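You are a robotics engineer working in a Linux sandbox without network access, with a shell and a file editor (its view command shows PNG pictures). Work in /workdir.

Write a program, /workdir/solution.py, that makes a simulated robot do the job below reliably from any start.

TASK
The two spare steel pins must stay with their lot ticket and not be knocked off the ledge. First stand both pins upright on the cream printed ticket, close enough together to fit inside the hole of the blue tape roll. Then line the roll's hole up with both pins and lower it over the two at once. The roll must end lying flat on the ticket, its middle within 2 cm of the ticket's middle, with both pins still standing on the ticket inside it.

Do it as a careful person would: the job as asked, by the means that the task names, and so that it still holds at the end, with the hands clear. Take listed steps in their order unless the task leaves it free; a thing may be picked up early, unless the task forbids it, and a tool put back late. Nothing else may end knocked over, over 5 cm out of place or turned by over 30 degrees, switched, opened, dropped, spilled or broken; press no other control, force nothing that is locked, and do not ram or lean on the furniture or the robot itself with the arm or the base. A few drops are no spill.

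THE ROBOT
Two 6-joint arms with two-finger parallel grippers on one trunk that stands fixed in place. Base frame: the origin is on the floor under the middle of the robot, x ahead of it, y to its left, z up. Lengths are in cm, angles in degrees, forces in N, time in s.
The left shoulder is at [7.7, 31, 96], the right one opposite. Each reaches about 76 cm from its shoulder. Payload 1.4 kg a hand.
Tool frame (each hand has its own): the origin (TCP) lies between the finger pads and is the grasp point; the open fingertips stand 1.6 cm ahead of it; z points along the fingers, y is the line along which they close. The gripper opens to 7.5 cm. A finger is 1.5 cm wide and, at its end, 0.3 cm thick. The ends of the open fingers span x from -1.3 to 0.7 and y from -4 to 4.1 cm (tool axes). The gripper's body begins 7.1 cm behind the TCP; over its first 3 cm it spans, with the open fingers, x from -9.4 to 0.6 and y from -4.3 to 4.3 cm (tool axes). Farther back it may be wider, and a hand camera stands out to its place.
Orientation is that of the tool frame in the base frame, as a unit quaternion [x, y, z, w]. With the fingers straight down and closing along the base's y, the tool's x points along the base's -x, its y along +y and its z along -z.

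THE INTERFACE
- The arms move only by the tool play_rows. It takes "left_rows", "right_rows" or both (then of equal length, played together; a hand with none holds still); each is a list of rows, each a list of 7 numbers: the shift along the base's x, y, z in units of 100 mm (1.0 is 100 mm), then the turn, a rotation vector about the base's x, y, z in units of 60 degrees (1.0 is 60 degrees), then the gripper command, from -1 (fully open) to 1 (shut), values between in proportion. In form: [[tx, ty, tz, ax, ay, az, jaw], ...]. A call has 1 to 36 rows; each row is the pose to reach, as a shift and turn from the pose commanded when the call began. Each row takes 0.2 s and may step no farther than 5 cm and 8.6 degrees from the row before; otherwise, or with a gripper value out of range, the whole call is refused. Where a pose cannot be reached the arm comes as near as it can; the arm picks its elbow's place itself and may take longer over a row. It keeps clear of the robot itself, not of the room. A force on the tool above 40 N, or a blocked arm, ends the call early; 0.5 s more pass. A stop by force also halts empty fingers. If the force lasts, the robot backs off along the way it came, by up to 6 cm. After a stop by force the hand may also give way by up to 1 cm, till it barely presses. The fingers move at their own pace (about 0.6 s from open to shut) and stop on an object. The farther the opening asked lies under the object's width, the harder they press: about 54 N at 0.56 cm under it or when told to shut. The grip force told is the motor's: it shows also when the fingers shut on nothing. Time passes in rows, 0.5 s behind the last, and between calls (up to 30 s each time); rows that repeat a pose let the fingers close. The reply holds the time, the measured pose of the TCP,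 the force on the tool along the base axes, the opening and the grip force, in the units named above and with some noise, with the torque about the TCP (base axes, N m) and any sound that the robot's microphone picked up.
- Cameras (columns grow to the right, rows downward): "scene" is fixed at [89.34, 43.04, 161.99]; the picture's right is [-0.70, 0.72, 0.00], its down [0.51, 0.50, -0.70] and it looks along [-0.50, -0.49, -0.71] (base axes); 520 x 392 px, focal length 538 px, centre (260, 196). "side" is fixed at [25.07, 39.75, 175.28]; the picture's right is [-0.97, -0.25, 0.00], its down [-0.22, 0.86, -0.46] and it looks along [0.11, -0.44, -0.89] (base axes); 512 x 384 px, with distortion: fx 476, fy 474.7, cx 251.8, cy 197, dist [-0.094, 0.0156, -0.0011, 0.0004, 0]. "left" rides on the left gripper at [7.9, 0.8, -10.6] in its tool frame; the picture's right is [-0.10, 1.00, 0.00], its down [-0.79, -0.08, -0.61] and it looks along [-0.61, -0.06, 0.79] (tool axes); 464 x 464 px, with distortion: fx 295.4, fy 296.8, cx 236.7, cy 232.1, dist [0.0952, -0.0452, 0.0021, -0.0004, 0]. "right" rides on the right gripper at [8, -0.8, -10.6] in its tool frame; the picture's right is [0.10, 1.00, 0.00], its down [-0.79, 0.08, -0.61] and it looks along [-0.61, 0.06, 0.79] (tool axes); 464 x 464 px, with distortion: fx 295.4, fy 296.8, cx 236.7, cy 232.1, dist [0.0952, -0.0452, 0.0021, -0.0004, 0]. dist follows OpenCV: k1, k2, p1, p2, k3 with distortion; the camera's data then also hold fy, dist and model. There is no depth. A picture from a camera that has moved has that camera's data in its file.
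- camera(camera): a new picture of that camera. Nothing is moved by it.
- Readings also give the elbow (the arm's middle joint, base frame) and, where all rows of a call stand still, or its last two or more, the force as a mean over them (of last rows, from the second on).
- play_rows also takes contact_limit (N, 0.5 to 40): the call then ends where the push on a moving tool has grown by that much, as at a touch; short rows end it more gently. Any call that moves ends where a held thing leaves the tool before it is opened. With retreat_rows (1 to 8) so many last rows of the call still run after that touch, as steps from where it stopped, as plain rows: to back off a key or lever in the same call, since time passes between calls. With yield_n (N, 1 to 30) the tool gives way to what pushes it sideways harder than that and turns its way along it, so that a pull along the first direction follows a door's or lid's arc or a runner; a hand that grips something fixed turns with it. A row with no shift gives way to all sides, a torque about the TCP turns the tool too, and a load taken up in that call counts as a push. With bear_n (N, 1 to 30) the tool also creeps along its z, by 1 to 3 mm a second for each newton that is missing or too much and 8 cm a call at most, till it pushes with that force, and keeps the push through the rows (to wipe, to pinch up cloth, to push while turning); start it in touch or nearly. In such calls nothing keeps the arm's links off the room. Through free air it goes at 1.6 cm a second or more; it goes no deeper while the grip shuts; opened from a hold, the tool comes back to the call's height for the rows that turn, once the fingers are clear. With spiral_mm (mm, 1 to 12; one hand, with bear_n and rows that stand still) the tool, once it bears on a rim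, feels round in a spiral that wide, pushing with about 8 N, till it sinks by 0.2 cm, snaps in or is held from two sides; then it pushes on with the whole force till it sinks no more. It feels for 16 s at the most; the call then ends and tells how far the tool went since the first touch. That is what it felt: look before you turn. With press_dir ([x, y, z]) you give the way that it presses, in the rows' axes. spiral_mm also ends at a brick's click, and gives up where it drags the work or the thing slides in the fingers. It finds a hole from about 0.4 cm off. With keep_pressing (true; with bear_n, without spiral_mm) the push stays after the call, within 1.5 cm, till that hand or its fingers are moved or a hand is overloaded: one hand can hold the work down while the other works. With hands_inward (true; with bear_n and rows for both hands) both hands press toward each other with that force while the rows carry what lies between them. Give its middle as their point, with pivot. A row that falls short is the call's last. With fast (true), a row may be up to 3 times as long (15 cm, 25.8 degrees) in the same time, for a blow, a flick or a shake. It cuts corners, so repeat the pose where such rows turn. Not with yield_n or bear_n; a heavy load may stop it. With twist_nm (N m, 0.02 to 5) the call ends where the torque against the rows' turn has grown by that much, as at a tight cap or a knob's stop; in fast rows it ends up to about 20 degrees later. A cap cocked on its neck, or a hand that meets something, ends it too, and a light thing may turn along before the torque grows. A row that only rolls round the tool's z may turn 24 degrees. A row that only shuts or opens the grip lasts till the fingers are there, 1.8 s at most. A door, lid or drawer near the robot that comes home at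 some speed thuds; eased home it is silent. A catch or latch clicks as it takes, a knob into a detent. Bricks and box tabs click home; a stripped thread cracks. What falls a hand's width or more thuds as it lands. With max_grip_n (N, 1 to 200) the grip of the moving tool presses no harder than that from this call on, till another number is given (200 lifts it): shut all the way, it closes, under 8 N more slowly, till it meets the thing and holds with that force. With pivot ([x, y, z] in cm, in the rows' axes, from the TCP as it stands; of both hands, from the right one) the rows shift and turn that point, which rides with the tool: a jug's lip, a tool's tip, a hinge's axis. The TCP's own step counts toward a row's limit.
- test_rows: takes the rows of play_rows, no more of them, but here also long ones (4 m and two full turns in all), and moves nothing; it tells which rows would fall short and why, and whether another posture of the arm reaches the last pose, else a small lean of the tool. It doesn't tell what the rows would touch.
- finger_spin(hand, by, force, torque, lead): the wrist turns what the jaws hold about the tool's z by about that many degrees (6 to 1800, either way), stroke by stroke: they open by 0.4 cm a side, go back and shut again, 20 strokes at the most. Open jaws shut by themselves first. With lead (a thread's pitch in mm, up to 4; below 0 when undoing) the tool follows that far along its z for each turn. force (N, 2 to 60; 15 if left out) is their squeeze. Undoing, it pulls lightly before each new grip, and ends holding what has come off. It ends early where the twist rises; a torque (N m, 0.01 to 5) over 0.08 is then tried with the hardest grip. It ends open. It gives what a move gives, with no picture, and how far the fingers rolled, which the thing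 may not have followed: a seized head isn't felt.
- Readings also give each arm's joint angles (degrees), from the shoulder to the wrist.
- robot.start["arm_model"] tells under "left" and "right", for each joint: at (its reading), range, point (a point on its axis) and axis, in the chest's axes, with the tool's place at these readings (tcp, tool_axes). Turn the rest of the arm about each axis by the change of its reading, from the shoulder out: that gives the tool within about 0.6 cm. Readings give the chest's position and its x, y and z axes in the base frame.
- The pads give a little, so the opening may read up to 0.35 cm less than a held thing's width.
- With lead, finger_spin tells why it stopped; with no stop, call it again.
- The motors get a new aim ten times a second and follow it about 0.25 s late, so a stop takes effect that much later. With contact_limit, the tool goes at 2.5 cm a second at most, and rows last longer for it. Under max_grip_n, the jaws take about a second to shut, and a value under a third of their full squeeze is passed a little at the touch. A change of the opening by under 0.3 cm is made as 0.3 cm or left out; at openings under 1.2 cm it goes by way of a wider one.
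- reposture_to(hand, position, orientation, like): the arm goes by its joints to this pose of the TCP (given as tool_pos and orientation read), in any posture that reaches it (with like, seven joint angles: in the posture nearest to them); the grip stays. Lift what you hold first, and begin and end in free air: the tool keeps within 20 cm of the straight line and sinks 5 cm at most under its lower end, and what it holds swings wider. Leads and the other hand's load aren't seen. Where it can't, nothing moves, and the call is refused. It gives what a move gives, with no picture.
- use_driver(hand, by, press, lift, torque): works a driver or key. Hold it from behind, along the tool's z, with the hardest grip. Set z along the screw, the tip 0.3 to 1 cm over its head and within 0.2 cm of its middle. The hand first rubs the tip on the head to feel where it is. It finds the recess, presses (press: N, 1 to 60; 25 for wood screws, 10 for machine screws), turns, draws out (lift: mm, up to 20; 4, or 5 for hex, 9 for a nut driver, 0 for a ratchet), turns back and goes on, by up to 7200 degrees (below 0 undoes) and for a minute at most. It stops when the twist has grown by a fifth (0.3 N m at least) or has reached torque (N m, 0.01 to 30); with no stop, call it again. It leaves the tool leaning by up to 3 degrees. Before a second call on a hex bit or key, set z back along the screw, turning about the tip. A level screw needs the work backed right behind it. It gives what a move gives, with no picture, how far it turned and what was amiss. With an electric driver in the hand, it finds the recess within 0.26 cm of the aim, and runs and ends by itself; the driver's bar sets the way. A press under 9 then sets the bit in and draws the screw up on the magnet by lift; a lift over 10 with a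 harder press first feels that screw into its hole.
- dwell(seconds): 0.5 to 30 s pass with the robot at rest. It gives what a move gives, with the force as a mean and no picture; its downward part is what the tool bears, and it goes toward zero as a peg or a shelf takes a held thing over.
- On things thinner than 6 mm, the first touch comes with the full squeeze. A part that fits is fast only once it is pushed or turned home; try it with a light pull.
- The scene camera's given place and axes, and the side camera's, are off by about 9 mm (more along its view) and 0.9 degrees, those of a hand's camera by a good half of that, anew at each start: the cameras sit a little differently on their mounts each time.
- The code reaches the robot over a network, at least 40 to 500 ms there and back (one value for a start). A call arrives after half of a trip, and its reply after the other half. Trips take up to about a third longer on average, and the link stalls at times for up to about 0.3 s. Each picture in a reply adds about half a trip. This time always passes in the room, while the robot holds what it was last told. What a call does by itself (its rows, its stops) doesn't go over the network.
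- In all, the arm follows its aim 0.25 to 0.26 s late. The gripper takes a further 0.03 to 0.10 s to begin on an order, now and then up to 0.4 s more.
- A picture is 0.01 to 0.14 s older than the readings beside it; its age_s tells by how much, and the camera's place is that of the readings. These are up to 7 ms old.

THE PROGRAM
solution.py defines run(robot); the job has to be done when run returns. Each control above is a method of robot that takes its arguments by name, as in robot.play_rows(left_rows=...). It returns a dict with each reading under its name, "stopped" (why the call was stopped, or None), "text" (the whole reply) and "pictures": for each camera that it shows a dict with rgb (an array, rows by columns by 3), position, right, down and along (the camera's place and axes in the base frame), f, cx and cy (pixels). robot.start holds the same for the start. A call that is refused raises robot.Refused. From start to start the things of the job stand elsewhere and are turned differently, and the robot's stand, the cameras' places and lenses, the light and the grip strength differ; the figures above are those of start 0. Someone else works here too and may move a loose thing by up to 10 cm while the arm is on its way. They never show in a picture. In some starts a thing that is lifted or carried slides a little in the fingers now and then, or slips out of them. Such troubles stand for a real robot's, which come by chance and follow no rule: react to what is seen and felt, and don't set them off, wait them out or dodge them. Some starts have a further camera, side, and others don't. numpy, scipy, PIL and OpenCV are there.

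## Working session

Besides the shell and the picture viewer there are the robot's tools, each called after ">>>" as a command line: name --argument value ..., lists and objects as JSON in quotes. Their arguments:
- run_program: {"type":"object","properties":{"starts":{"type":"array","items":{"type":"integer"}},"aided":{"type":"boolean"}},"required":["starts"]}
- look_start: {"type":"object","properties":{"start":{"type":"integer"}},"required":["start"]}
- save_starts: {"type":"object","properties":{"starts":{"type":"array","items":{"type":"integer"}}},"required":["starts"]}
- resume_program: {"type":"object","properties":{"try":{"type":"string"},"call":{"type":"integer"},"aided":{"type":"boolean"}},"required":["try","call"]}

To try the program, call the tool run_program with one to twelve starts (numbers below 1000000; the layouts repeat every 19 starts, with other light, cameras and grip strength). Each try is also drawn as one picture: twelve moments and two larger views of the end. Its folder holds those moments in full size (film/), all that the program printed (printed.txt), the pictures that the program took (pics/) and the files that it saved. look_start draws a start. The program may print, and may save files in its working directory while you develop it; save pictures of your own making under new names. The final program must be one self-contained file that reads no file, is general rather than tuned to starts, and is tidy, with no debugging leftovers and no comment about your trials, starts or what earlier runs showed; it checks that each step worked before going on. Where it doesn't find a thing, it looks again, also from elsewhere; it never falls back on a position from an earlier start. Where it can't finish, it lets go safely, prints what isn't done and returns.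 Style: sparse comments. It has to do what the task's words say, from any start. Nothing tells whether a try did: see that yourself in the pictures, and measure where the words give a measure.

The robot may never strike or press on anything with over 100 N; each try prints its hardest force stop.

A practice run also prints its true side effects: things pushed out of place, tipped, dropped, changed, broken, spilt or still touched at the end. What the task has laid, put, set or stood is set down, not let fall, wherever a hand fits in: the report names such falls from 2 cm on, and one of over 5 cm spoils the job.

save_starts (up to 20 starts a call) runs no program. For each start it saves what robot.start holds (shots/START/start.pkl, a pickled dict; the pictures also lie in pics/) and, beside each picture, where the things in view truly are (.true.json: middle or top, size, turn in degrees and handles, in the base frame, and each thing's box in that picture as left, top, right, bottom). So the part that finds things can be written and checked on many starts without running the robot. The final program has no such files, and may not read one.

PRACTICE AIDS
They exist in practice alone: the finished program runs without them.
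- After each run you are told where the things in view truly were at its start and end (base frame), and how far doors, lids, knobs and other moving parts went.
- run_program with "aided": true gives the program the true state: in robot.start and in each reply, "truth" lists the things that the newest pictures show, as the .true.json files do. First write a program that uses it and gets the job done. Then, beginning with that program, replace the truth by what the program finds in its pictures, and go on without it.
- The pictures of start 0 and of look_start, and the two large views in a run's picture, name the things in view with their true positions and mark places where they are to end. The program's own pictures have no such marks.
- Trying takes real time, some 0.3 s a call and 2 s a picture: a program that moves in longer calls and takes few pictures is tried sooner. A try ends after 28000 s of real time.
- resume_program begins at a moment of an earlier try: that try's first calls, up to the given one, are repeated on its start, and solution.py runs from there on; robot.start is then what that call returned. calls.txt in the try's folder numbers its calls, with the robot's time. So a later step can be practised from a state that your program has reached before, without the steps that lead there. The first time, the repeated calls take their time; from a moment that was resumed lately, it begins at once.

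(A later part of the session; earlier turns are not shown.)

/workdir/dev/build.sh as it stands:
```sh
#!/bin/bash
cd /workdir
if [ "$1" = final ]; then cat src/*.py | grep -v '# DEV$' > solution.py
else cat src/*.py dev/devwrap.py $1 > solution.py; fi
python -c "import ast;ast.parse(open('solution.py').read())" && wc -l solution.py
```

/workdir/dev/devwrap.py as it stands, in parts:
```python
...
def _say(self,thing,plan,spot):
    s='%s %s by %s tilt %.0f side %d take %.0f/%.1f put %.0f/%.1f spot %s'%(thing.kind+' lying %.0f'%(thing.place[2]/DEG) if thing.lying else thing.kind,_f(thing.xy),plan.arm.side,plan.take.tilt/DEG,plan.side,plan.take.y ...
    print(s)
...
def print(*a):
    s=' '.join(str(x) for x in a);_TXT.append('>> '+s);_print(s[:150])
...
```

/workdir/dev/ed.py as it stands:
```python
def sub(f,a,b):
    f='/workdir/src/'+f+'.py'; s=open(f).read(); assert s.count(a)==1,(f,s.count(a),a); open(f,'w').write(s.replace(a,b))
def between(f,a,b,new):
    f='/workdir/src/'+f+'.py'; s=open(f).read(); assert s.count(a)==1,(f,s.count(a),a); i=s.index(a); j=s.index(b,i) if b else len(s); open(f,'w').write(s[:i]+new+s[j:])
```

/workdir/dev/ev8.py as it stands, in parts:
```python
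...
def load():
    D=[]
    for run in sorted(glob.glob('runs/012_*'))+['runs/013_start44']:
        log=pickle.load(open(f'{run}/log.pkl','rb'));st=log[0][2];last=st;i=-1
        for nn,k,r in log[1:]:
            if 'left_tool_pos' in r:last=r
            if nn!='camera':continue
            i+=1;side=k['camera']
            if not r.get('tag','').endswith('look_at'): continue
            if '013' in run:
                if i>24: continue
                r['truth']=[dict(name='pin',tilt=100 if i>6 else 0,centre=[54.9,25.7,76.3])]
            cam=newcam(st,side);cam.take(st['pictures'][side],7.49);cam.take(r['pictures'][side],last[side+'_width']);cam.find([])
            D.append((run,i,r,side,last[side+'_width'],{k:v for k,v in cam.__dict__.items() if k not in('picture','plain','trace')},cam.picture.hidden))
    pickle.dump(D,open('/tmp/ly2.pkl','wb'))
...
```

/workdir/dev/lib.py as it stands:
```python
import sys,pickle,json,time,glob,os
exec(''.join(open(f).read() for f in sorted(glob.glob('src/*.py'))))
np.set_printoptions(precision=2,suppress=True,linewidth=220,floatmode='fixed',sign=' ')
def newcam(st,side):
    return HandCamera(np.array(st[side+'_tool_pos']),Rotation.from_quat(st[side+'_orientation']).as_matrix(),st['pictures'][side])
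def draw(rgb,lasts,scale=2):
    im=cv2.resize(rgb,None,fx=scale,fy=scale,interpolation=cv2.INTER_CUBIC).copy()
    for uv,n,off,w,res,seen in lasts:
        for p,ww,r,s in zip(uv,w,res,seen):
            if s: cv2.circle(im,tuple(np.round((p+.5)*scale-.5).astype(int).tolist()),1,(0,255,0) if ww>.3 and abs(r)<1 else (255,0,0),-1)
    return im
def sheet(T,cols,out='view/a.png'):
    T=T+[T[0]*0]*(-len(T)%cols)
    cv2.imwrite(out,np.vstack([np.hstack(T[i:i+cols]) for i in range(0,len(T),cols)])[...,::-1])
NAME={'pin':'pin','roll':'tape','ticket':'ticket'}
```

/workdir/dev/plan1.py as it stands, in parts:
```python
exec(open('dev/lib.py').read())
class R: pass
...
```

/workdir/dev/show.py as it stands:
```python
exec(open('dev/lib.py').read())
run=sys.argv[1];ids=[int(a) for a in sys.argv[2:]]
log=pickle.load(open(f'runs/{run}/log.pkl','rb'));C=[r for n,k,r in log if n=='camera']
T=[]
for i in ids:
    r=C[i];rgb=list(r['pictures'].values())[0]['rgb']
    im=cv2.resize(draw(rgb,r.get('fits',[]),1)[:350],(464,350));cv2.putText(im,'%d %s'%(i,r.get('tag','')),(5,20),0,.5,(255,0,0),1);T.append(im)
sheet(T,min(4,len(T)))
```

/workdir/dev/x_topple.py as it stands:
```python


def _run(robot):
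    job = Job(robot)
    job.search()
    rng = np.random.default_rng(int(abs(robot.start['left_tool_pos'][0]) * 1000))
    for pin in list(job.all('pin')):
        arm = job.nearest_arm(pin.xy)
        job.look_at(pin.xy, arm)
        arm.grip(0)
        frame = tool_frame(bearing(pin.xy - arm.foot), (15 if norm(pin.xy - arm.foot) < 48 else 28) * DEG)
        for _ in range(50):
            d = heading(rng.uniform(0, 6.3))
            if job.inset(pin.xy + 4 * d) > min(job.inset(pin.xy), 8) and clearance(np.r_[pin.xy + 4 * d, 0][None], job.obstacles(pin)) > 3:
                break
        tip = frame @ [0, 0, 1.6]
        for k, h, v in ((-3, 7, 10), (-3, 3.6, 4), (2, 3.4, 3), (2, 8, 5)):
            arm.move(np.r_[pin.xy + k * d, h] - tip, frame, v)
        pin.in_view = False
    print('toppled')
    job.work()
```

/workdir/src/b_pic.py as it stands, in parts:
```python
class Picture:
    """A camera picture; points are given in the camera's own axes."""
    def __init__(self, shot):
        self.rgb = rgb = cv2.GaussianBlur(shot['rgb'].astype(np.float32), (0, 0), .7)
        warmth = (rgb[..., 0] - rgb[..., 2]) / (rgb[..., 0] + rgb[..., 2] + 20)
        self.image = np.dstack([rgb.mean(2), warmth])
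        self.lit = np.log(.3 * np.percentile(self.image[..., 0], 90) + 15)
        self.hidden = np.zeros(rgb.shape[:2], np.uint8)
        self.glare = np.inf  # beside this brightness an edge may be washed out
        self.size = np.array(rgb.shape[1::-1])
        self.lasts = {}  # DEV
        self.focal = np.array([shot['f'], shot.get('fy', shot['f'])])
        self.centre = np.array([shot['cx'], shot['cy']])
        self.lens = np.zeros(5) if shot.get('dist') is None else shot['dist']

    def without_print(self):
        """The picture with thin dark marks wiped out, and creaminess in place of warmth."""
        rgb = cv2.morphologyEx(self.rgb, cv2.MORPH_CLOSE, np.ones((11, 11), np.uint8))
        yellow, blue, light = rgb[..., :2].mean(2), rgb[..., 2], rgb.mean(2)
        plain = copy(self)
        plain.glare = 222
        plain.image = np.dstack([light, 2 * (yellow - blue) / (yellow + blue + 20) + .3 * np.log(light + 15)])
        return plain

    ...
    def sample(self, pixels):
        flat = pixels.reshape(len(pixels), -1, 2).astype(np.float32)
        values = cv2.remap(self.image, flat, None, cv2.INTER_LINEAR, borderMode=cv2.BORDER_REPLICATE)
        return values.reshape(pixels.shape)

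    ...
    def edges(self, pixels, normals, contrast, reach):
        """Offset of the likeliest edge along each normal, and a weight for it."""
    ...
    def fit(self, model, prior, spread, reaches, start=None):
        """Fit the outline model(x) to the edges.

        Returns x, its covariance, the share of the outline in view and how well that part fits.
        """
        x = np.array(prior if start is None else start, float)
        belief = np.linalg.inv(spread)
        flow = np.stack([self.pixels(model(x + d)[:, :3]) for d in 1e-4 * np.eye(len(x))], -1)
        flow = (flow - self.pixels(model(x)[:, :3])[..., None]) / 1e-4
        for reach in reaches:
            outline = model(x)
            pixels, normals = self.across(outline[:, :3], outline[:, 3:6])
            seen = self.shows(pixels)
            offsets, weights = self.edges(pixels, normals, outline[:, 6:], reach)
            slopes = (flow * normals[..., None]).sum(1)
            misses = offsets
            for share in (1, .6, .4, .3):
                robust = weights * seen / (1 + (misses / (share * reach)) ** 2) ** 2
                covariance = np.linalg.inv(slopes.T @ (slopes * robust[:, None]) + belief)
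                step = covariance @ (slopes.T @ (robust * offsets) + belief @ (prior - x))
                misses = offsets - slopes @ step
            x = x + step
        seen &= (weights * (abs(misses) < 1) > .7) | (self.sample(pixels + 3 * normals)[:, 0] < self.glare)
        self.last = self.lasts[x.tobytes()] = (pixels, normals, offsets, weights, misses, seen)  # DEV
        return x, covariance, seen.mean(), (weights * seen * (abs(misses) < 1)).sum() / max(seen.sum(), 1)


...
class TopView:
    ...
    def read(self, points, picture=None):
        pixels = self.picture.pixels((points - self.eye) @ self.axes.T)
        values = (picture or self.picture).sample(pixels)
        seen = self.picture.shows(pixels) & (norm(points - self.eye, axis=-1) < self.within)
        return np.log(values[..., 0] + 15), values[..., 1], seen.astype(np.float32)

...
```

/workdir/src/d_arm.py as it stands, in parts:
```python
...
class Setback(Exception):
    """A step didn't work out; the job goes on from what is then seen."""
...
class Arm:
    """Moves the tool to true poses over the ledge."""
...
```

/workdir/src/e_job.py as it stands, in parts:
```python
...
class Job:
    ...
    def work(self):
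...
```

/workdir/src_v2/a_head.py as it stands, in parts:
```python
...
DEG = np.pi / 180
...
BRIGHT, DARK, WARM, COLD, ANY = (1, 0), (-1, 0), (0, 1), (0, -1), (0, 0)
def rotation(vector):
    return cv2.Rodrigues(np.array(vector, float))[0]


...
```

View /workdir/view/a.png

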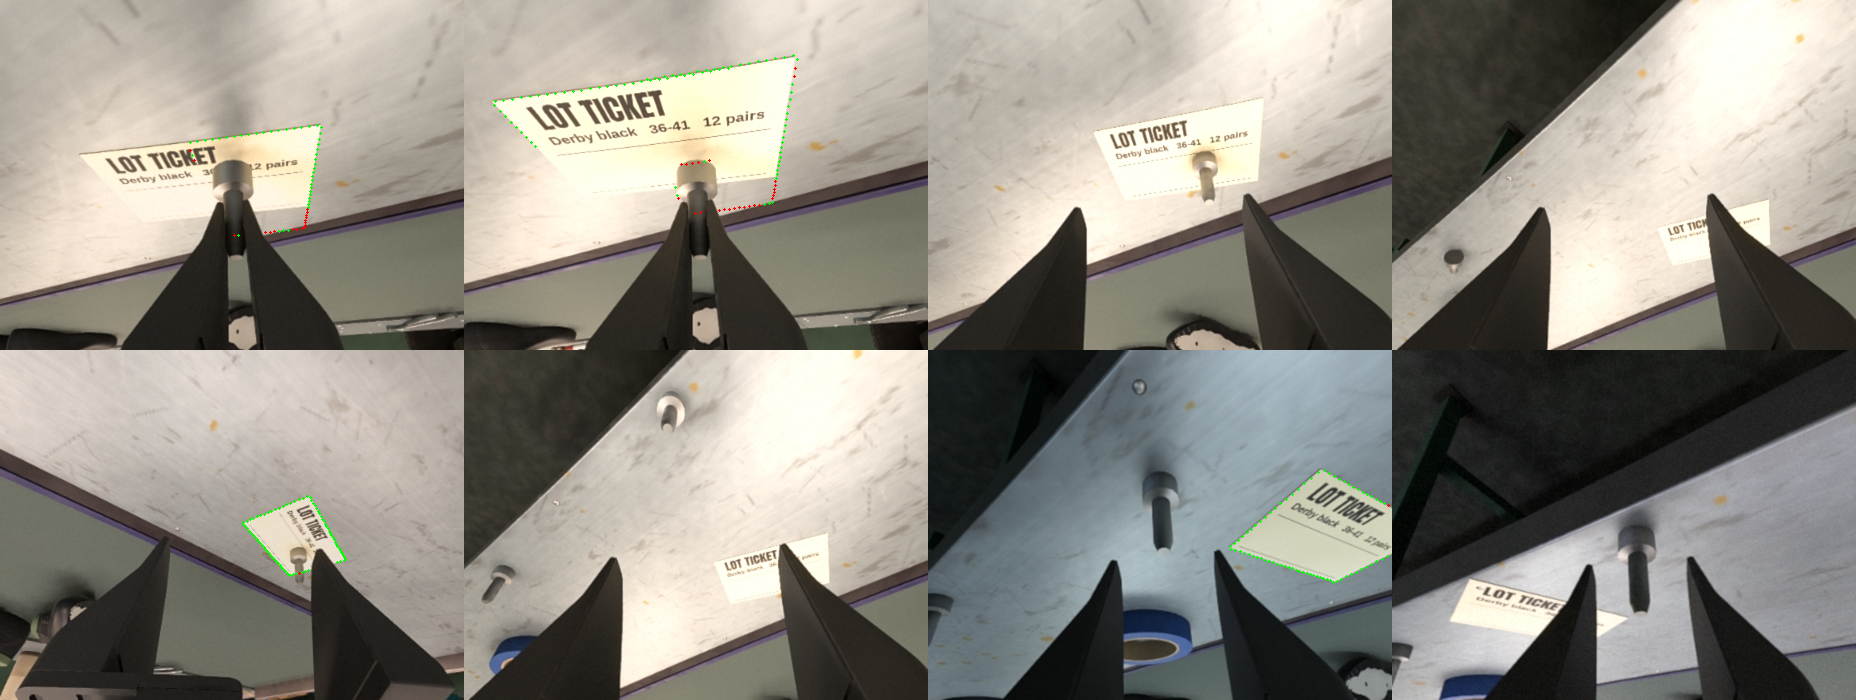

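```bash
cd /workdir; python - <<'E'
exec(open('dev/ed.py').read())
sub('b_pic',"        self.glare = np.inf  # beside this brightness an edge may be washed out\n","")
sub('b_pic',"        plain.glare = 222\n","")
sub('b_pic',"        seen &= (weights * (abs(misses) < 1) > .7) | (self.sample(pixels + 3 * normals)[:, 0] < self.glare)\n","")
E
cat > dev/tmp.py <<'E'
exec(open('dev/lib.py').read())
V=[(.5,.3),(0,.3),(-.25,.3),(-.5,.3),(0,.5),(-.25,.5)]
rows=[]
for run in sorted(glob.glob('runs/01[134]_*')):
    log=pickle.load(open(f'{run}/log.pkl','rb'));Q=[]
    for nn,k,r in log[1:]:
        for f in r.get('fits',[]) if nn=='camera' else []:
            if len(f[0])!=92 or f[5].mean()<.5: continue
            P=Picture(r['pictures'][k['camera']]);rgb=cv2.morphologyEx(P.rgb,cv2.MORPH_CLOSE,np.ones((11,11),np.uint8));q=[]
            for a,b in V:
                y=a*rgb[...,0]+(1-a)*rgb[...,1];bl=rgb[...,2];l=rgb.mean(2)
                P.image=np.dstack([l,2*(y-bl)/(y+bl+20)+b*np.log(l+15)])
                off,w=P.edges(f[0],f[1],np.tile(COLD,(92,1)),2)
                good=(w*f[5]*(abs(off-f[2]+f[4])<1)).sum()/f[5].sum()
                off,w=P.edges(f[0]+9*f[1],f[1],np.tile(COLD,(92,1)),2)
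                q.append((good,(w*f[5]*(abs(off)<1)).sum()/f[5].sum()))
            Q.append(q)
    Q=np.array(Q);rows.append(Q);print(run[5:],len(Q),np.percentile(Q[...,0],10,axis=0),Q[...,1].mean(0))
Q=np.concatenate(rows);print(np.percentile(Q[...,0],[0,1,5,20],axis=0))
E
python dev/tmp.py
```

```text
011_start19 17 [ 0.89  0.87  0.78  0.68  0.88  0.85] [ 0.02  0.03  0.02  0.03  0.03  0.03]
011_start20 17 [ 0.96  0.95  0.95  0.95  0.95  0.95] [ 0.01  0.02  0.02  0.02  0.02  0.02]
011_start21 18 [ 0.95  0.95  0.95  0.95  0.95  0.95] [ 0.03  0.03  0.03  0.04  0.04  0.04]
011_start23 20 [ 0.90  0.90  0.91  0.89  0.92  0.91] [ 0.01  0.01  0.01  0.01  0.01  0.02]
011_start25 17 [ 0.87  0.81  0.79  0.76  0.84  0.82] [ 0.02  0.02  0.02  0.02  0.02  0.02]
011_start27 18 [ 0.91  0.88  0.88  0.86  0.89  0.89] [ 0.02  0.02  0.02  0.02  0.02  0.03]
011_start29 21 [ 0.95  0.94  0.93  0.93  0.93  0.93] [ 0.02  0.01  0.01  0.01  0.02  0.02]
011_start30 21 [ 0.90  0.90  0.90  0.89  0.90  0.90] [ 0.01  0.01  0.01  0.01  0.02  0.02]
011_start31 20 [ 0.93  0.92  0.92  0.92  0.92  0.92] [ 0.01  0.01  0.01  0.01  0.01  0.01]
011_start35 20 [ 0.88  0.88  0.88  0.87  0.88  0.88] [ 0.02  0.01  0.01  0.01  0.02  0.02]
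011_start36 21 [ 0.87  0.86  0.86  0.84  0.87  0.87] [ 0.05  0.05  0.05  0.06  0.06  0.06]
011_start37 20 [ 0.93  0.91  0.90  0.88  0.93  0.89] [ 0.01  0.01  0.01  0.01  0.02  0.02]
013_start38 19 [ 0.77  0.66  0.60  0.56  0.68  0.61] [ 0.02  0.02  0.02  0.02  0.02  0.02]
013_start39 16 [ 0.94  0.85  0.83  0.77  0.87  0.84] [ 0.02  0.01  0.01  0.01  0.02  0.02]
013_start40 18 [ 0.96  0.96  0.95  0.94  0.96  0.96] [ 0.02  0.02  0.02  0.02  0.02  0.02]
013_start41 19 [ 0.92  0.81  0.76  0.72  0.83  0.79] [ 0.00  0.01  0.01  0.01  0.01  0.01]
013_start42 18 [ 0.91  0.91  0.90  0.91  0.90  0.90] [ 0.01  0.01  0.01  0.01  0.01  0.01]
013_start43 26 [ 0.89  0.87  0.86  0.84  0.87  0.87] [ 0.04  0.04  0.04  0.04  0.04  0.04]
013_start44 21 [ 0.98  0.96  0.96  0.96  0.98  0.97] [ 0.01  0.01  0.01  0.02  0.02  0.02]
013_start45 32 [ 0.94  0.93  0.92  0.92  0.93  0.93] [ 0.04  0.04  0.04  0.05  0.05  0.05]
013_start46 19 [ 0.88  0.88  0.88  0.88  0.89  0.88] [ 0.01  0.01  0.01  0.01  0.01  0.01]
013_start47 20 [ 0.91  0.91  0.89  0.89  0.90  0.89] [ 0.01  0.02  0.02  0.02  0.02  0.02]
013_start48 20 [ 0.88  0.81  0.78  0.73  0.83  0.79] [ 0.02  0.02  0.01  0.01  0.02  0.02]
013_start49 18 [ 0.94  0.90  0.90  0.89  0.90  0.90] [ 0.01  0.01  0.01  0.01  0.01  0.02]
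014_start0 33 [ 0.92  0.91  0.91  0.91  0.91  0.91] [ 0.02  0.02  0.03  0.03  0.03  0.03]
014_start1 23 [ 0.95  0.92  0.91  0.88  0.93  0.92] [ 0.01  0.01  0.01  0.01  0.02  0.02]
014_start14 17 [ 0.91  0.90  0.88  0.87  0.91  0.89] [ 0.03  0.03  0.03  0.03  0.04  0.04]
014_start5 16 [ 0.71  0.73  0.72  0.73  0.83  0.84] [ 0.02  0.02  0.01  0.02  0.02  0.02]
014_start8 17 [ 0.97  0.97  0.97  0.97  0.97  0.97] [ 0.01  0.02  0.02  0.02  0.02  0.02]
014_start9 32 [ 0.88  0.80  0.77  0.75  0.82  0.78] [ 0.02  0.02  0.02  0.02  0.02  0.03]
[[ 0.70  0.55  0.44  0.38  0.62  0.50]
 [ 0.75  0.70  0.63  0.57  0.71  0.64]
 [ 0.87  0.84  0.82  0.79  0.85  0.84]
 [ 0.93  0.91  0.91  0.89  0.92  0.91]]
```

```bash
cd /workdir; sed -i 's/^V=.*/V=[(.5,0),(.5,.002),(.5,.003),(.5,.005),(.35,.003),(.35,.005)]/; s/+b\*np.log(l+15)/+.3*np.log(l+15)+b*np.maximum(l-205,0)/' dev/tmp.py; python dev/tmp.py | awk '$4<.9 || NR>30'
```

```text
011_start19 17 [ 0.89  0.90  0.89  0.87  0.89  0.88] [ 0.02  0.03  0.03  0.03  0.03  0.03]
011_start25 17 [ 0.87  0.88  0.88  0.86  0.88  0.86] [ 0.02  0.02  0.02  0.02  0.02  0.02]
011_start35 20 [ 0.88  0.88  0.88  0.88  0.88  0.88] [ 0.02  0.02  0.02  0.02  0.02  0.02]
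011_start36 21 [ 0.87  0.88  0.88  0.88  0.88  0.88] [ 0.05  0.05  0.05  0.05  0.05  0.05]
013_start38 19 [ 0.77  0.79  0.80  0.82  0.79  0.82] [ 0.02  0.02  0.02  0.03  0.02  0.03]
013_start43 26 [ 0.89  0.91  0.91  0.87  0.90  0.86] [ 0.04  0.04  0.05  0.05  0.05  0.05]
013_start46 19 [ 0.88  0.88  0.88  0.88  0.88  0.88] [ 0.01  0.01  0.01  0.01  0.01  0.01]
013_start48 20 [ 0.88  0.87  0.85  0.82  0.85  0.82] [ 0.02  0.02  0.02  0.03  0.02  0.03]
014_start5 16 [ 0.71  0.83  0.80  0.78  0.80  0.79] [ 0.02  0.02  0.02  0.02  0.02  0.02]
014_start9 32 [ 0.88  0.89  0.90  0.90  0.88  0.89] [ 0.02  0.02  0.02  0.03  0.02  0.03]
[[ 0.70  0.72  0.72  0.60  0.71  0.58]
 [ 0.75  0.81  0.81  0.78  0.79  0.77]
 [ 0.87  0.88  0.88  0.84  0.88  0.83]
 [ 0.93  0.94  0.93  0.92  0.93  0.91]]
```

```bash
cd /workdir; python - <<'E'
exec(open('dev/ed.py').read())
sub('b_pic',"        plain.image = np.dstack([light, 2 * (yellow - blue) / (yellow + blue + 20) + .3 * np.log(light + 15)])\n",
"""        clipped = .002 * np.maximum(light - 205, 0)  # overexposed cream loses its hue
        plain.image = np.dstack([light, 2 * (yellow - blue) / (yellow + blue + 20) + .3 * np.log(light + 15) + clipped])
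""")
E
sed -i "s/plan.put.opening,spot)/plan.put.opening,'' if spot is None else _f(spot))/" dev/devwrap.py; dev/build.sh dev/x_topple.py
```

```text
1437 solution.py
```

>>> run_program --starts '[8,5,2,3,4,6,7,10]' --aided true

```text
start 8: the program ran to its end; ended at 398 s after 198 calls; force stops 0; side effects: none; picture: runs/015_start8/film.png
truly, at the start (base frame, cm): spare jack pin middle [38.4, 8.4, 77.7], turned -40.0 degrees; lot ticket middle [50.0, 13.0, 75.5], turned -82.0 degrees; spare jack pin middle [48.8, -10.3, 77.7], turned -113.0 degrees; masking tape middle [39.7, -21.7, 76.7], turned 153.0 degrees
truly, at the end (base frame, cm): spare jack pin middle [51.6, 12.1, 77.8], turned -31.0 degrees; lot ticket middle [50.0, 13.0, 75.5], turned -82.0 degrees; spare jack pin middle [49.1, 13.7, 77.8], turned -90.0 degrees; masking tape middle [50.4, 13.1, 76.8], turned -158.0 degrees
toppled
Setback: the pin is not where it was
pin lying 60 [40.07 10.95] by left tilt -30 side 0 take 60/4.4 put 60/4.4 spot [40.07 10.95]
pin [40.22 11.01] by left tilt 22 side 0 take -29/4.4 put -21/4.4 spot 
pin [ 49.01 -10.95] by left tilt 33 side 0 take -44/4.4 put -21/4.4 spot 
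Setback: no way to move the roll
roll [ 39.48 -30.36] by right tilt 22 side 1 take -1/4.6 put 38/4.6 spot [40.50 -3.00]
roll [39.60 -2.74] by left tilt 22 side 1 take -44/4.6 put -36/3.6 spot 
Done.
cpu 82

start 5: the program ran to its end; ended at 480 s after 227 calls; force stops 0; side effects: none; picture: runs/015_start5/film.png
truly, at the start (base frame, cm): spare jack pin middle [37.8, 11.7, 77.7], turned -114.0 degrees; lot ticket middle [57.5, 9.8, 75.5], turned 71.0 degrees; spare jack pin middle [38.9, -13.9, 77.7], turned -110.0 degrees; masking tape middle [51.2, -27.0, 76.7], turned -147.0 degrees
truly, at the end (base frame, cm): spare jack pin middle [58.9, 9.0, 77.8], turned -109.0 degrees; lot ticket middle [57.5, 9.8, 75.5], turned 71.0 degrees; spare jack pin middle [56.4, 10.6, 77.8], turned -128.0 degrees; masking tape middle [57.5, 10.0, 76.8], turned -106.0 degrees
toppled
Setback: the pin is not where it was
pin lying 60 [39.82 14.14] by left tilt -30 side 0 take 60/4.4 put 60/4.4 spot [39.82 14.14]
pin [39.99 14.34] by left tilt 28 side 0 take -25/4.4 put -21/4.4 spot 
Setback: the pin is not where it was
pin lying 293 [ 40.47 -16.41] by right tilt -30 side 0 take -97/4.4 put -67/4.4 spot [ 40.47 -16.41]
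pin [ 40.18 -18.71] by left tilt 33 side 0 take -55/4.4 put -22/4.4 spot 
roll [ 58.73 -32.53] by right tilt 22 side 1 take -3/4.6 put 35/4.6 spot [45.00 -3.00]
roll [44.98 -4.94] by left tilt 28 side 1 take -42/4.6 put -37/3.6 spot 
Done.
cpu 106

start 2: the program ran to its end; ended at 426 s after 224 calls; force stops 0; side effects: none; picture: runs/015_start2/film.png
truly, at the start (base frame, cm): spare jack pin middle [50.8, 10.9, 77.7], turned -91.0 degrees; lot ticket middle [58.1, -4.1, 75.5], turned 53.0 degrees; spare jack pin middle [46.5, -19.3, 77.7], turned -131.0 degrees; masking tape middle [40.2, -29.5, 76.7], turned 93.0 degrees
truly, at the end (base frame, cm): spare jack pin middle [57.0, -5.4, 77.8], turned 145.0 degrees; lot ticket middle [58.1, -4.1, 75.5], turned 53.0 degrees; spare jack pin middle [59.1, -3.1, 77.8], turned -126.0 degrees; masking tape middle [58.2, -4.1, 76.8], turned 152.0 degrees
toppled
Setback: the pin is not where it was
pin lying 332 [53.46  9.31] by left tilt 22 side 0 take -28/4.4 put -83/4.4 spot [43.50 16.50]
pin lying 278 [43.41 15.51] by left tilt -30 side 0 take -97/4.4 put -97/4.4 spot [43.41 15.51]
pin [ 46.68 -18.92] by right tilt 33 side 0 take 15/4.4 put 27/4.4 spot 
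Setback: the pin is sliding out of the fingers
pin [ 52.11 -11.88] by right tilt 33 side 0 take 21/4.4 put 27/4.4 spot 
pin [42.65 16.64] by right tilt 33 side 0 take 52/4.4 put 26/4.4 spot 
roll [ 40.39 -29.55] by right tilt 28 side 1 take 1/4.6 put 42/3.6 spot 
Setback: the roll is sliding out of the fingers
roll [ 47.61 -24.15] by right tilt 28 side 1 take 8/4.6 put 41/3.6 spot 
Done.
cpu 96

start 3: the program ran to its end; ended at 591 s after 261 calls; force stops 0; side effects: none; picture: runs/015_start3/film.png
truly, at the start (base frame, cm): spare jack pin middle [37.1, 11.9, 77.7], turned 93.0 degrees; lot ticket middle [53.9, 1.7, 75.5], turned -34.0 degrees; spare jack pin middle [37.5, -17.8, 77.7], turned -180.0 degrees; masking tape middle [57.1, -24.6, 76.7], turned 123.0 degrees
truly, at the end (base frame, cm): spare jack pin middle [54.7, 2.8, 77.8], turned -149.0 degrees; lot ticket middle [53.9, 1.7, 75.5], turned -34.0 degrees; spare jack pin middle [53.0, 0.5, 77.8], turned -135.0 degrees; masking tape middle [53.9, 1.9, 76.8], turned 164.0 degrees
toppled
Setback: the pin is not where it was
pin lying 334 [40.50 11.63] by left tilt 22 side 0 take -26/4.4 put 36/4.4 spot [42.00 12.00]
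pin lying 36 [43.38 12.23] by left tilt -30 side 0 take 59/4.4 put 59/4.4 spot [43.38 12.23]
pin [43.32 12.17] by left tilt 33 side 0 take -26/4.4 put -29/4.4 spot 
Setback: the pin is not where it was
pin lying 291 [ 38.44 -20.43] by right tilt 22 side 0 take -69/4.4 put -72/4.4 spot [ 43.50 -21.00]
pin lying 288 [ 43.71 -21.83] by right tilt -30 side 0 take -72/4.4 put -72/4.4 spot [ 43.71 -21.83]
Setback: stopped in row 5 (right hand): the held thing left the tool; the commanded pose is now the measured one
Setback: the pin is not where it was
pin lying 288 [ 43.35 -22.31] by right tilt -30 side 0 take -72/4.4 put -72/4.4 spot [ 43.35 -22.31]
pin [ 43.05 -22.04] by right tilt 28 side 0 take 12/4.4 put 33/4.4 spot 
roll [ 57.28 -24.78] by right tilt 28 side 1 take 6/4.6 put 49/3.6 spot 
Done.
cpu 127

start 4: the program ran to its end; ended at 255 s after 123 calls; force stops 0; side effects: none; picture: runs/015_start4/film.png
truly, at the start (base frame, cm): spare jack pin middle [41.5, 5.3, 77.7], turned -169.0 degrees; lot ticket middle [53.5, 10.9, 75.5], turned 20.0 degrees; spare jack pin middle [38.0, -16.6, 77.7], turned 112.0 degrees; masking tape middle [56.2, -10.3, 76.7], turned -80.0 degrees
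truly, at the end (base frame, cm): spare jack pin middle [54.2, 12.2, 77.8], turned -153.0 degrees; lot ticket middle [53.5, 10.9, 75.5], turned 20.0 degrees; spare jack pin middle [53.0, 9.6, 77.8], turned 113.0 degrees; masking tape middle [53.5, 11.0, 76.8], turned -53.0 degrees
toppled
pin [41.23  4.80] by left tilt 22 side 0 take -36/4.4 put -21/4.4 spot 
pin [ 37.07 -17.44] by left tilt 28 side 0 take -57/4.4 put -24/2.0 spot 
roll [ 56.46 -10.74] by right tilt 39 side 1 take 21/4.6 put 55/3.6 spot 
Done.
cpu 50

start 6: the program ran to its end; ended at 407 s after 198 calls; force stops 0; side effects: none; picture: runs/015_start6/film.png
truly, at the start (base frame, cm): spare jack pin middle [48.9, 27.4, 77.7], turned 23.0 degrees; lot ticket middle [52.5, 13.5, 75.5], turned -141.0 degrees; spare jack pin middle [40.4, -8.9, 77.7], turned 89.0 degrees; masking tape middle [51.2, -13.3, 76.7], turned -119.0 degrees
truly, at the end (base frame, cm): spare jack pin middle [54.0, 12.9, 77.8], turned 27.0 degrees; lot ticket middle [52.5, 13.5, 75.5], turned -141.0 degrees; spare jack pin middle [51.3, 14.1, 77.8], turned 105.0 degrees; masking tape middle [52.7, 13.3, 76.8], turned -119.0 degrees
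toppled
Setback: the pin is not where it was
pin lying 248 [47.98 24.10] by left tilt -30 side 0 take -112/4.4 put -96/4.4 spot [47.98 24.10]
pin [48.25 23.35] by left tilt 22 side 0 take -9/4.4 put -20/4.4 spot 
Setback: the pin is not where it was
pin lying 296 [ 41.94 -11.10] by right tilt -30 side 0 take -79/2.0 put -57/4.4 spot [ 41.94 -11.10]
pin [ 41.63 -13.62] by left tilt 28 side 0 take -51/4.4 put -22/4.4 spot 
roll [ 50.57 -15.32] by left tilt 39 side 1 take -30/4.6 put -21/3.6 spot 
Done.
cpu 92

start 7: the program ran to its end; ended at 356 s after 181 calls; force stops 0; side effects: none; picture: runs/015_start7/film.png
truly, at the start (base frame, cm): spare jack pin middle [42.1, 0.3, 77.7], turned -62.0 degrees; lot ticket middle [53.3, 2.4, 75.5], turned -35.0 degrees; spare jack pin middle [42.5, -17.0, 77.7], turned -138.0 degrees; masking tape middle [38.8, -35.8, 76.7], turned 19.0 degrees
truly, at the end (base frame, cm): spare jack pin middle [54.5, 3.3, 77.8], turned -43.0 degrees; lot ticket middle [53.3, 2.4, 75.5], turned -35.0 degrees; spare jack pin middle [52.1, 1.6, 77.8], turned -76.0 degrees; masking tape middle [53.2, 2.3, 76.8], turned 78.0 degrees
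toppled
pin [41.78 -0.09] by left tilt 28 side 0 take -40/4.4 put -29/4.4 spot 
Setback: the pin is not where it was
pin lying 287 [ 43.50 -19.67] by right tilt -30 side 0 take -58/4.4 put -58/4.4 spot [ 43.50 -19.67]
pin [ 44.36 -19.86] by right tilt 28 side 0 take 15/4.4 put 35/4.4 spot 
roll [ 38.88 -35.95] by right tilt 28 side 1 take -10/4.6 put 50/3.6 spot 
Done.
cpu 71

start 10: the program ran to its end; ended at 580 s after 260 calls; force stops 0; side effects: none; picture: runs/015_start10/film.png
truly, at the start (base frame, cm): spare jack pin middle [55.5, 14.7, 77.7], turned -128.0 degrees; lot ticket middle [55.3, 2.4, 75.5], turned 5.0 degrees; spare jack pin middle [42.4, -17.1, 77.7], turned -175.0 degrees; masking tape middle [61.6, -14.7, 76.7], turned -37.0 degrees
truly, at the end (base frame, cm): spare jack pin middle [56.5, 3.4, 77.8], turned -118.0 degrees; lot ticket middle [55.3, 2.4, 75.5], turned 5.0 degrees; spare jack pin middle [54.1, 1.4, 77.8], turned -47.0 degrees; masking tape middle [55.3, 2.4, 76.8], turned -23.0 degrees
toppled
Setback: the pin is not where it was
pin lying 43 [57.82 15.95] by left tilt 32 side 0 take 34/4.4 put 59/4.4 spot [48.00 27.00]
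pin lying 59 [48.86 28.06] by left tilt -30 side 0 take 74/4.4 put 74/4.4 spot [48.86 28.06]
Setback: the pin is not where it was
pin lying 11 [ 45.70 -16.13] by right tilt 22 side 0 take 11/4.4 put 69/4.4 spot [ 48.00 -25.50]
pin lying 70 [ 48.77 -24.60] by right tilt -30 side 0 take 85/4.4 put 85/4.4 spot [ 48.77 -24.60]
pin [49.54 28.48] by left tilt 28 side 0 take -2/4.4 put -28/4.4 spot 
pin [ 48.89 -24.31] by right tilt 28 side 0 take 8/4.4 put 32/4.4 spot 
roll [ 61.96 -14.84] by right tilt 33 side 1 take 15/4.6 put 33/3.6 spot 
Done.
cpu 117
```

```bash
cd /workdir; cat > dev/x_drop.py <<'E'


_play = Arm.play
_state = {'n': 0, 'done': False}
def _play2(self, rows, **options):
    import inspect
    names = [f.function for f in inspect.stack(0)[:5]]
    if not _state['done'] and 'lower_over_pins' in names and 'hover' in names and len(rows) > 14:
        _state['done'] = True
        share = _state['share']
        k = max(1, int(len(rows) * share))
        _play(self, rows[:k])
        self.command = (self.command[0] + 10 * (np.array(rows[k - 1][:3]) - rows[-1][:3]),
                        rotation(np.array(rows[k - 1][3:6]) * 60 * DEG) @ rotation(np.array(rows[-1][3:6]) * 60 * DEG).T @ self.command[1])
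        _play(self, [[0, 0, 0, 0, 0, 0, .3]] * 2)
        _play(self, [[0, 0, 0, 0, 0, 0, 1]] * 2)
        print('dropped at share', share, self.width)
        raise Setback('dropped')
    _play(self, rows, **options)
Arm.play = _play2
def _run(robot):
    _state['share'] = {0: .05, 3: .35, 7: .45, 14: .55, 15: .65, 10: .75, 13: 1., 2: .5}[
        min(_S, key=lambda s: abs(_S[s] - robot.start['left_tool_pos'][0]))]
    Job(robot).work()
E
python - <<'E'
import pickle
S={i:pickle.load(open(f'/workdir/shots/{i}/start.pkl','rb'))['left_tool_pos'][0] for i in (0,3,7,14,15,10,13,2)}
print(S);open('/workdir/dev/x_drop.py','a').write('_S=%r\n'%S)
E
dev/build.sh dev/x_drop.py
```

```text
{0: 26.64, 3: 27.49, 7: 28.52, 14: 24.98, 15: 26.71, 10: 26.66, 13: 32.05, 2: 28.63}
1441 solution.py
```

>>> run_program --starts '[0,3,7,2,14,15,10,13]' --aided true

```text
start 0: the program ran to its end; ended at 304 s after 144 calls; force stops 0; side effects: none; picture: runs/016_start0/film.png
truly, at the start (base frame, cm): spare jack pin middle [43.1, 14.2, 77.7], turned 0.0 degrees; lot ticket middle [48.2, 2.7, 75.5], turned 26.0 degrees; spare jack pin middle [45.5, -11.9, 77.7], turned 63.0 degrees; masking tape middle [60.9, -18.9, 76.7], turned 70.0 degrees
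truly, at the end (base frame, cm): spare jack pin middle [49.5, 3.5, 77.8], turned -8.0 degrees; lot ticket middle [48.2, 2.7, 75.5], turned 26.0 degrees; spare jack pin middle [46.7, 1.9, 77.8], turned 78.0 degrees; masking tape middle [47.8, 2.8, 76.8], turned 63.0 degrees
pin [43.04 14.11] by left tilt 22 side 0 take -23/4.4 put -31/4.4 spot 
pin [ 45.55 -11.50] by right tilt 22 side 0 take 25/4.4 put 39/4.4 spot 
roll [ 61.18 -18.67] by right tilt 28 side 1 take 12/4.6 put 23/3.6 spot 
Setback: the roll is not where it was
roll [ 61.67 -23.43] by right tilt 28 side 1 take 7/4.6 put 23/3.6 spot 
dropped at share 0.05 0.0
Setback: dropped
roll [52.09 -6.92] by right tilt 22 side 1 take 55/4.6 put 37/3.0 spot 
Done.
cpu 64

start 3: the program ran to its end; ended at 354 s after 187 calls; force stops 0; side effects: none; picture: runs/016_start3/film.png
truly, at the start (base frame, cm): spare jack pin middle [37.1, 11.9, 77.7], turned 93.0 degrees; lot ticket middle [53.9, 1.7, 75.5], turned -34.0 degrees; spare jack pin middle [37.5, -17.8, 77.7], turned -180.0 degrees; masking tape middle [57.1, -24.6, 76.7], turned 123.0 degrees
truly, at the end (base frame, cm): spare jack pin middle [55.0, 2.9, 77.8], turned 80.0 degrees; lot ticket middle [53.9, 1.7, 75.5], turned -34.0 degrees; spare jack pin middle [52.9, 0.6, 77.8], turned -171.0 degrees; masking tape middle [54.0, 1.7, 76.8], turned 164.0 degrees
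pin [36.85 12.34] by right tilt 33 side 0 take 54/4.4 put 33/4.4 spot 
pin [ 37.48 -17.80] by right tilt 28 side 0 take 21/4.4 put 33/4.4 spot 
Setback: the pin is sliding out of the fingers
pin [ 38.93 -17.61] by right tilt 28 side 0 take 21/4.4 put 33/4.4 spot 
roll [ 57.29 -24.79] by right tilt 28 side 1 take 6/4.6 put 49/3.6 spot 
dropped at share 0.35 0.0
Setback: dropped
roll [56.95 -5.24] by right tilt 28 side 1 take 56/4.6 put 48/3.6 spot 
Setback: the roll is sliding out of the fingers
roll [57.98 -7.80] by right tilt 28 side 1 take 52/4.6 put 62/3.0 spot 
Done.
cpu 73

start 7: the program ran to its end; ended at 271 s after 148 calls; force stops 0; side effects: none; picture: runs/016_start7/film.png
truly, at the start (base frame, cm): spare jack pin middle [42.1, 0.3, 77.7], turned -62.0 degrees; lot ticket middle [53.3, 2.4, 75.5], turned -35.0 degrees; spare jack pin middle [42.5, -17.0, 77.7], turned -138.0 degrees; masking tape middle [38.8, -35.8, 76.7], turned 19.0 degrees
truly, at the end (base frame, cm): spare jack pin middle [54.4, 3.3, 77.8], turned -51.0 degrees; lot ticket middle [53.3, 2.4, 75.5], turned -35.0 degrees; spare jack pin middle [52.1, 1.5, 77.8], turned -125.0 degrees; masking tape middle [53.3, 2.4, 76.8], turned 62.0 degrees
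pin [41.76 -0.17] by left tilt 28 side 0 take -40/4.4 put -29/4.4 spot 
pin [ 42.71 -16.64] by right tilt 28 side 0 take 20/4.4 put 34/4.4 spot 
roll [ 38.89 -35.93] by right tilt 28 side 1 take -10/4.6 put 50/3.6 spot 
dropped at share 0.45 0.02
Setback: dropped
roll [55.40 -3.95] by right tilt 28 side 1 take 58/4.6 put 50/3.6 spot 
Done.
cpu 60

start 2: the program ran to its end; ended at 363 s after 195 calls; force stops 0; side effects: none; picture: runs/016_start2/film.png
truly, at the start (base frame, cm): spare jack pin middle [50.8, 10.9, 77.7], turned -91.0 degrees; lot ticket middle [58.1, -4.1, 75.5], turned 53.0 degrees; spare jack pin middle [46.5, -19.3, 77.7], turned -131.0 degrees; masking tape middle [40.2, -29.5, 76.7], turned 93.0 degrees
truly, at the end (base frame, cm): spare jack pin middle [59.2, -3.0, 77.8], turned -109.0 degrees; lot ticket middle [58.1, -4.1, 75.5], turned 53.0 degrees; spare jack pin middle [57.0, -4.8, 77.8], turned -122.0 degrees; masking tape middle [58.3, -8.0, 79.1], turned 121.0 degrees
pin [50.37 11.50] by right tilt 33 side 0 take 43/4.4 put 28/4.4 spot 
Setback: stopped in row 6 (right hand): the held thing left the tool; the commanded pose is now the measured one
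pin [51.42 12.14] by right tilt 39 side 0 take 43/4.4 put 27/4.4 spot 
pin [ 46.69 -19.13] by right tilt 28 side 0 take 15/4.4 put 26/4.4 spot 
roll [ 40.41 -29.55] by right tilt 28 side 1 take 1/4.6 put 42/3.6 spot 
dropped at share 0.5 0.0
Setback: dropped
Setback: the roll is not where it was
Not done: not found: roll
cpu 96

start 14: the program ran to its end; ended at 389 s after 224 calls; force stops 0; side effects: none; picture: runs/016_start14/film.png
truly, at the start (base frame, cm): spare jack pin middle [57.1, 16.9, 77.7], turned -60.0 degrees; lot ticket middle [41.8, 11.9, 75.5], turned -176.0 degrees; spare jack pin middle [38.6, -7.4, 77.7], turned -177.0 degrees; masking tape middle [46.0, -27.0, 76.7], turned 44.0 degrees
truly, at the end (base frame, cm): spare jack pin middle [42.6, 13.4, 77.8], turned -80.0 degrees; lot ticket middle [41.6, 12.2, 75.5], turned -176.0 degrees; spare jack pin middle [40.8, 10.9, 77.8], turned 177.0 degrees; masking tape middle [41.8, 12.1, 76.8], turned 151.0 degrees
pin [56.91 16.90] by left tilt 22 side 0 take -14/4.4 put -25/4.4 spot 
pin [38.60 -7.89] by right tilt 28 side 0 take 34/4.4 put 50/4.4 spot 
roll [ 46.09 -27.07] by right tilt 28 side 1 take 4/4.6 put 49/3.6 spot 
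dropped at share 0.55 0.0
Setback: dropped
roll [42.97  6.00] by right tilt 22 side 1 take 44/4.6 put 49/3.0 spot 
Setback: the fingers did not get the roll right
Setback: no way to move the roll
roll [43.00  9.98] by left tilt 22 side 1 take -72/4.6 put -32/4.6 spot [52.50 27.00]
pin [41.79 17.35] by left tilt 22 side 0 take -19/4.4 put -39/2.0 spot 
roll [52.41 27.28] by left tilt 22 side -1 take -3/4.6 put 19/3.0 spot 
Done.
cpu 89

start 15: the program ran to its end; ended at 302 s after 147 calls; force stops 0; side effects: none; picture: runs/016_start15/film.png
truly, at the start (base frame, cm): spare jack pin middle [38.8, 19.6, 77.7], turned 68.0 degrees; lot ticket middle [45.9, 2.6, 75.5], turned -177.0 degrees; spare jack pin middle [41.6, -17.1, 77.7], turned 73.0 degrees; masking tape middle [55.1, -19.8, 76.7], turned 16.0 degrees
truly, at the end (base frame, cm): spare jack pin middle [47.2, 3.3, 77.8], turned 54.0 degrees; lot ticket middle [45.9, 2.6, 75.5], turned -177.0 degrees; spare jack pin middle [44.6, 2.1, 77.8], turned 93.0 degrees; masking tape middle [45.9, 2.7, 76.8], turned 49.0 degrees
pin [38.66 19.54] by left tilt 22 side 0 take -18/4.4 put -32/4.4 spot 
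pin [ 41.68 -17.30] by right tilt 22 side 0 take 20/4.4 put 40/4.4 spot 
roll [ 55.25 -19.95] by right tilt 22 side 1 take 12/4.6 put 39/3.0 spot 
dropped at share 0.65 0.0
Setback: dropped
roll [46.49  2.22] by right tilt 22 side -1 take 38/3.6 put 39/3.6 spot 
Done.
cpu 63

start 10: the program ran to its end; ended at 347 s after 178 calls; force stops 0; side effects: none; picture: runs/016_start10/film.png
truly, at the start (base frame, cm): spare jack pin middle [55.5, 14.7, 77.7], turned -128.0 degrees; lot ticket middle [55.3, 2.4, 75.5], turned 5.0 degrees; spare jack pin middle [42.4, -17.1, 77.7], turned -175.0 degrees; masking tape middle [61.6, -14.7, 76.7], turned -37.0 degrees
truly, at the end (base frame, cm): spare jack pin middle [56.4, 2.5, 77.8], turned -139.0 degrees; lot ticket middle [55.3, 2.4, 75.5], turned 5.0 degrees; spare jack pin middle [54.1, 1.8, 77.8], turned -162.0 degrees; masking tape middle [54.8, 2.1, 76.8], turned -40.0 degrees
pin [55.51 13.72] by left tilt 28 side 0 take -18/4.4 put -29/4.4 spot 
pin [ 42.42 -16.91] by right tilt 28 side 0 take 20/4.4 put 33/4.4 spot 
Setback: the pin could not be lined up
roll [ 62.01 -14.88] by right tilt 33 side 1 take 15/4.6 put 33/3.0 spot 
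Setback: the roll is not where it was
roll [61.42 -8.76] by right tilt 33 side 1 take 50/4.6 put 32/3.0 spot 
dropped at share 0.75 0.0
Setback: dropped
roll [56.26  0.65] by right tilt 33 side -1 take 3/4.6 put 20/3.6 spot 
Done.
cpu 71

start 13: the program ran to its end; ended at 293 s after 165 calls; force stops 0; side effects: none; picture: runs/016_start13/film.png
truly, at the start (base frame, cm): spare jack pin middle [58.0, 5.6, 77.7], turned -113.0 degrees; lot ticket middle [49.6, 5.0, 75.5], turned 18.0 degrees; spare jack pin middle [45.0, -18.6, 77.7], turned -118.0 degrees; masking tape middle [51.0, -37.8, 76.7], turned -70.0 degrees
truly, at the end (base frame, cm): spare jack pin middle [50.6, 5.9, 77.8], turned -116.0 degrees; lot ticket middle [49.6, 4.9, 75.5], turned 18.0 degrees; spare jack pin middle [48.3, 3.8, 77.8], turned -96.0 degrees; masking tape middle [49.5, 4.8, 76.8], turned -23.0 degrees
pin [58.04  4.99] by left tilt 28 side 0 take -26/4.4 put -29/4.4 spot 
Setback: the pin is sliding out of the fingers
pin [54.09  5.44] by left tilt 22 side 0 take -27/4.4 put -29/4.4 spot 
pin [ 45.10 -18.37] by right tilt 28 side 0 take 17/4.4 put 38/4.4 spot 
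Setback: the pin is sliding out of the fingers
pin [ 45.15 -18.42] by right tilt 28 side 0 take 16/4.4 put 38/4.4 spot 
roll [ 51.05 -38.01] by right tilt 28 side 1 take -10/4.6 put 39/3.6 spot 
dropped at share 1.0 0.0
Setback: dropped
roll [49.68  5.10] by right tilt 28 side 1 take 39/3.6 put 39/3.6 spot 
Done.
cpu 74
```

```bash
cd /workdir; grep -B14 -A3 "could not be lined" runs/016_start10/trace.txt | cut -c1-190;  grep -v '^     call' runs/016_start2/trace.txt | sed -n '/dropped at/,$p' | head -8 | cut -c1-190; grep -v '^     call' runs/016_start14/trace.txt | sed -n '/dropped at/,$p' | head -18 | cut -c1-190; n=$(grep -v '^     call' runs/016_start2/trace.txt | sed -n '/dropped at/,$p' | grep -m1 -o '^#[0-9]*' | tr -d '#'); m=$(grep -v '^     call' runs/016_start14/trace.txt | sed -n '/dropped at/,$p' | grep -m1 -o '^#[0-9]*' | tr -d '#'); python dev/show.py 016_start2 $n $((n+1)) $((n+3)) $((n+4)); cp view/a.png view/b.png;  python dev/show.py 016_start14 $m $((m+1)) $((m+3)) $((m+4)); python -c "
import cv2,numpy as np;cv2.imwrite('view/a.png',np.vstack([cv2.imread('view/b.png'),cv2.imread('view/a.png')]))"
```

```text
     call 71 r n3 [53.20  1.93 80.25] f[-2.80 -2.20  0.80] w0.88 
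     call 72 r n3 [53.29  1.83 80.26] f[-11.70  -7.00   0.00] w0.88 
#23 r stand_on_ticket/hover tcp[53.34  1.83  4.12] st[76.11 -3.16  0.11] held[53.91  2.24  0.52] lean0.5 q0.72 t[55.55  2.61]q0.99/0.87 p[56.86  3.00]q0.84/0.41
     call 74 r n3 [53.40  1.91 80.57] f[1.00 0.90 0.10] w0.88 
     call 75 r n3 [53.12  1.64 79.86] f[10.40  8.10 -2.20] w0.88 
#24 r stand_on_ticket/hover tcp[53.17  1.62  3.60] st[76.20 -3.20  0.23] held[53.72  2.01 -0.00] lean1.2 q0.84 t[55.62  2.62]q1.00/0.85 p[56.94  3.02]q0.81/0.35
     call 77 r n3 [53.37  1.68 80.78] f[-3.10 -0.30 -1.90] w0.88 
     call 78 r n3 [53.48  1.79 81.08] f[-4.20 -2.60 -1.20] w0.88 
     call 79 r n3 [53.60  1.79 81.03] f[-10.90  -6.10   1.00] w0.88 
#25 r stand_on_ticket/hover tcp[53.71  1.71  4.81] st[76.14 -3.11  0.13] held[54.33  2.12  1.27] lean1.0 q0.87 t[55.58  2.57]q0.99/0.89
     call 81 r n3 [53.36  1.70 80.12] f[ 1.50  2.00 -0.40] w0.88 
     call 82 r n3 [53.33  1.63 79.93] f[ 2.90  1.60 -1.60] w0.88 
     call 83 r n3 [53.26  1.55 79.99] f[ 2.30  0.80 -2.40] w0.88 
#26 r stand_on_ticket/hover tcp[53.32  1.52  3.69] st[76.22 -3.21  0.19] held[53.82  1.90  0.09] lean1.9 q0.86 t[55.61  2.58]q1.00/0.86
>> Setback: the pin could not be lined up
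     call 85 r n3 [53.31  1.44 80.41] f[ 5.60  3.80 -2.00] w0.88 
     call 86 r n3 [53.47  1.65 80.62] f[-6.00 -3.70 -0.40] w0.88 
     call 87 r n2 [53.48  1.65 80.63] f[-3.30 -2.20  1.50] w2.01 
>> dropped at share 0.5 0.0
>> Setback: dropped
#37 r step/look_at     tcp[ 53.93 -11.10  11.01] st[75.99 -2.05  0.78] t[58.37 -4.00]q0.75/1.00
#38 r step/look_at     tcp[ 54.53 -14.83  14.57] st[76.05 -2.22  0.87] p[59.35 -3.01]q0.72/0.78 p[57.18 -4.74]q0.82/1.00
>> Setback: the roll is not where it was
#40 l look_for/look_at tcp[38.21 29.90 14.82] st[75.61 -0.92  0.09]
#41 l look_for/look_at tcp[38.67 11.24 14.94] st[75.61 -0.92  0.09]
#42 r look_for/look_at tcp[ 38.86 -11.03  15.14] st[76.02 -2.14  0.06] t[58.00 -3.47]q0.85/0.92
>> dropped at share 0.55 0.0
>> Setback: dropped
#31 r step/look_at     tcp[40.64  3.77 11.32] st[75.54  1.43 -1.66]
#32 r step/look_at     tcp[42.74  2.19 15.06] st[75.54 -5.73 -1.86] r[42.97  6.00]q0.99/1.00
>> roll [42.97  6.00] by right tilt 22 side 1 take 44/4.6 put 49/3.0 spot 
#33 r step/pick        tcp[39.35  8.74  6.30] st[76.22 -5.74 -1.81] r[42.86  7.20]q0.99/0.96
#34 r step/pick        tcp[39.22 10.30  7.02] st[76.44 -5.51 -1.71] r[42.94  7.08]q0.98/0.86
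#35 r step/pick        tcp[39.15  9.90  2.16] st[76.38 -5.54 -1.76] r[43.03  7.64]q0.96/0.81
#36 r step/pick        tcp[39.55 10.65  2.32] st[76.47 -5.47 -1.76] r[42.92  7.73]q0.96/0.81
>> Setback: the fingers did not get the roll right
#37 r step/look_at     tcp[40.52  4.89 11.06] st[76.47 -5.47 -1.76]
#38 r step/look_at     tcp[41.74  4.01 15.19] st[75.93  1.76 -1.69] t[41.97 11.48]q0.97/0.46 p[42.25 16.16]q0.90/0.62 p[41.09 10.30]q0.86/0.48 r[43.48  9.05]q0.97/1.00
>> Setback: no way to move the roll
#39 l step/look_at     tcp[41.63  9.69 10.31] st[76.16  1.72 -0.79] t[41.51 12.66]q0.88/0.52 p[41.80 17.14]q0.84/1.00 p[40.55 11.38]q0.93/0.63 r[43.00  9.98]q0.99/0.99
>> roll [43.00  9.98] by left tilt 22 side 1 take -72/4.6 put -32/4.6 spot [52.50 27.00]
#40 l step/pick        tcp[46.83 12.29  7.62] st[75.45 -0.06 -1.61] t[41.68 12.23]q0.90/0.33 p[40.78 11.05]q0.76/0.38 r[43.18  9.64]q0.94/0.96
#41 l step/pick        tcp[47.55 11.59  7.58] st[75.46 -0.20 -1.64] t[41.58 12.03]q0.96/0.25 p[40.68 10.85]q0.81/0.40 r[43.07  9.44]q0.96/0.85
#42 l step/pick        tcp[47.35 11.20  2.11] st[75.46 -0.27 -1.63] t[41.55 12.01]q0.89/0.37 r[43.03  9.44]q0.90/0.64
```

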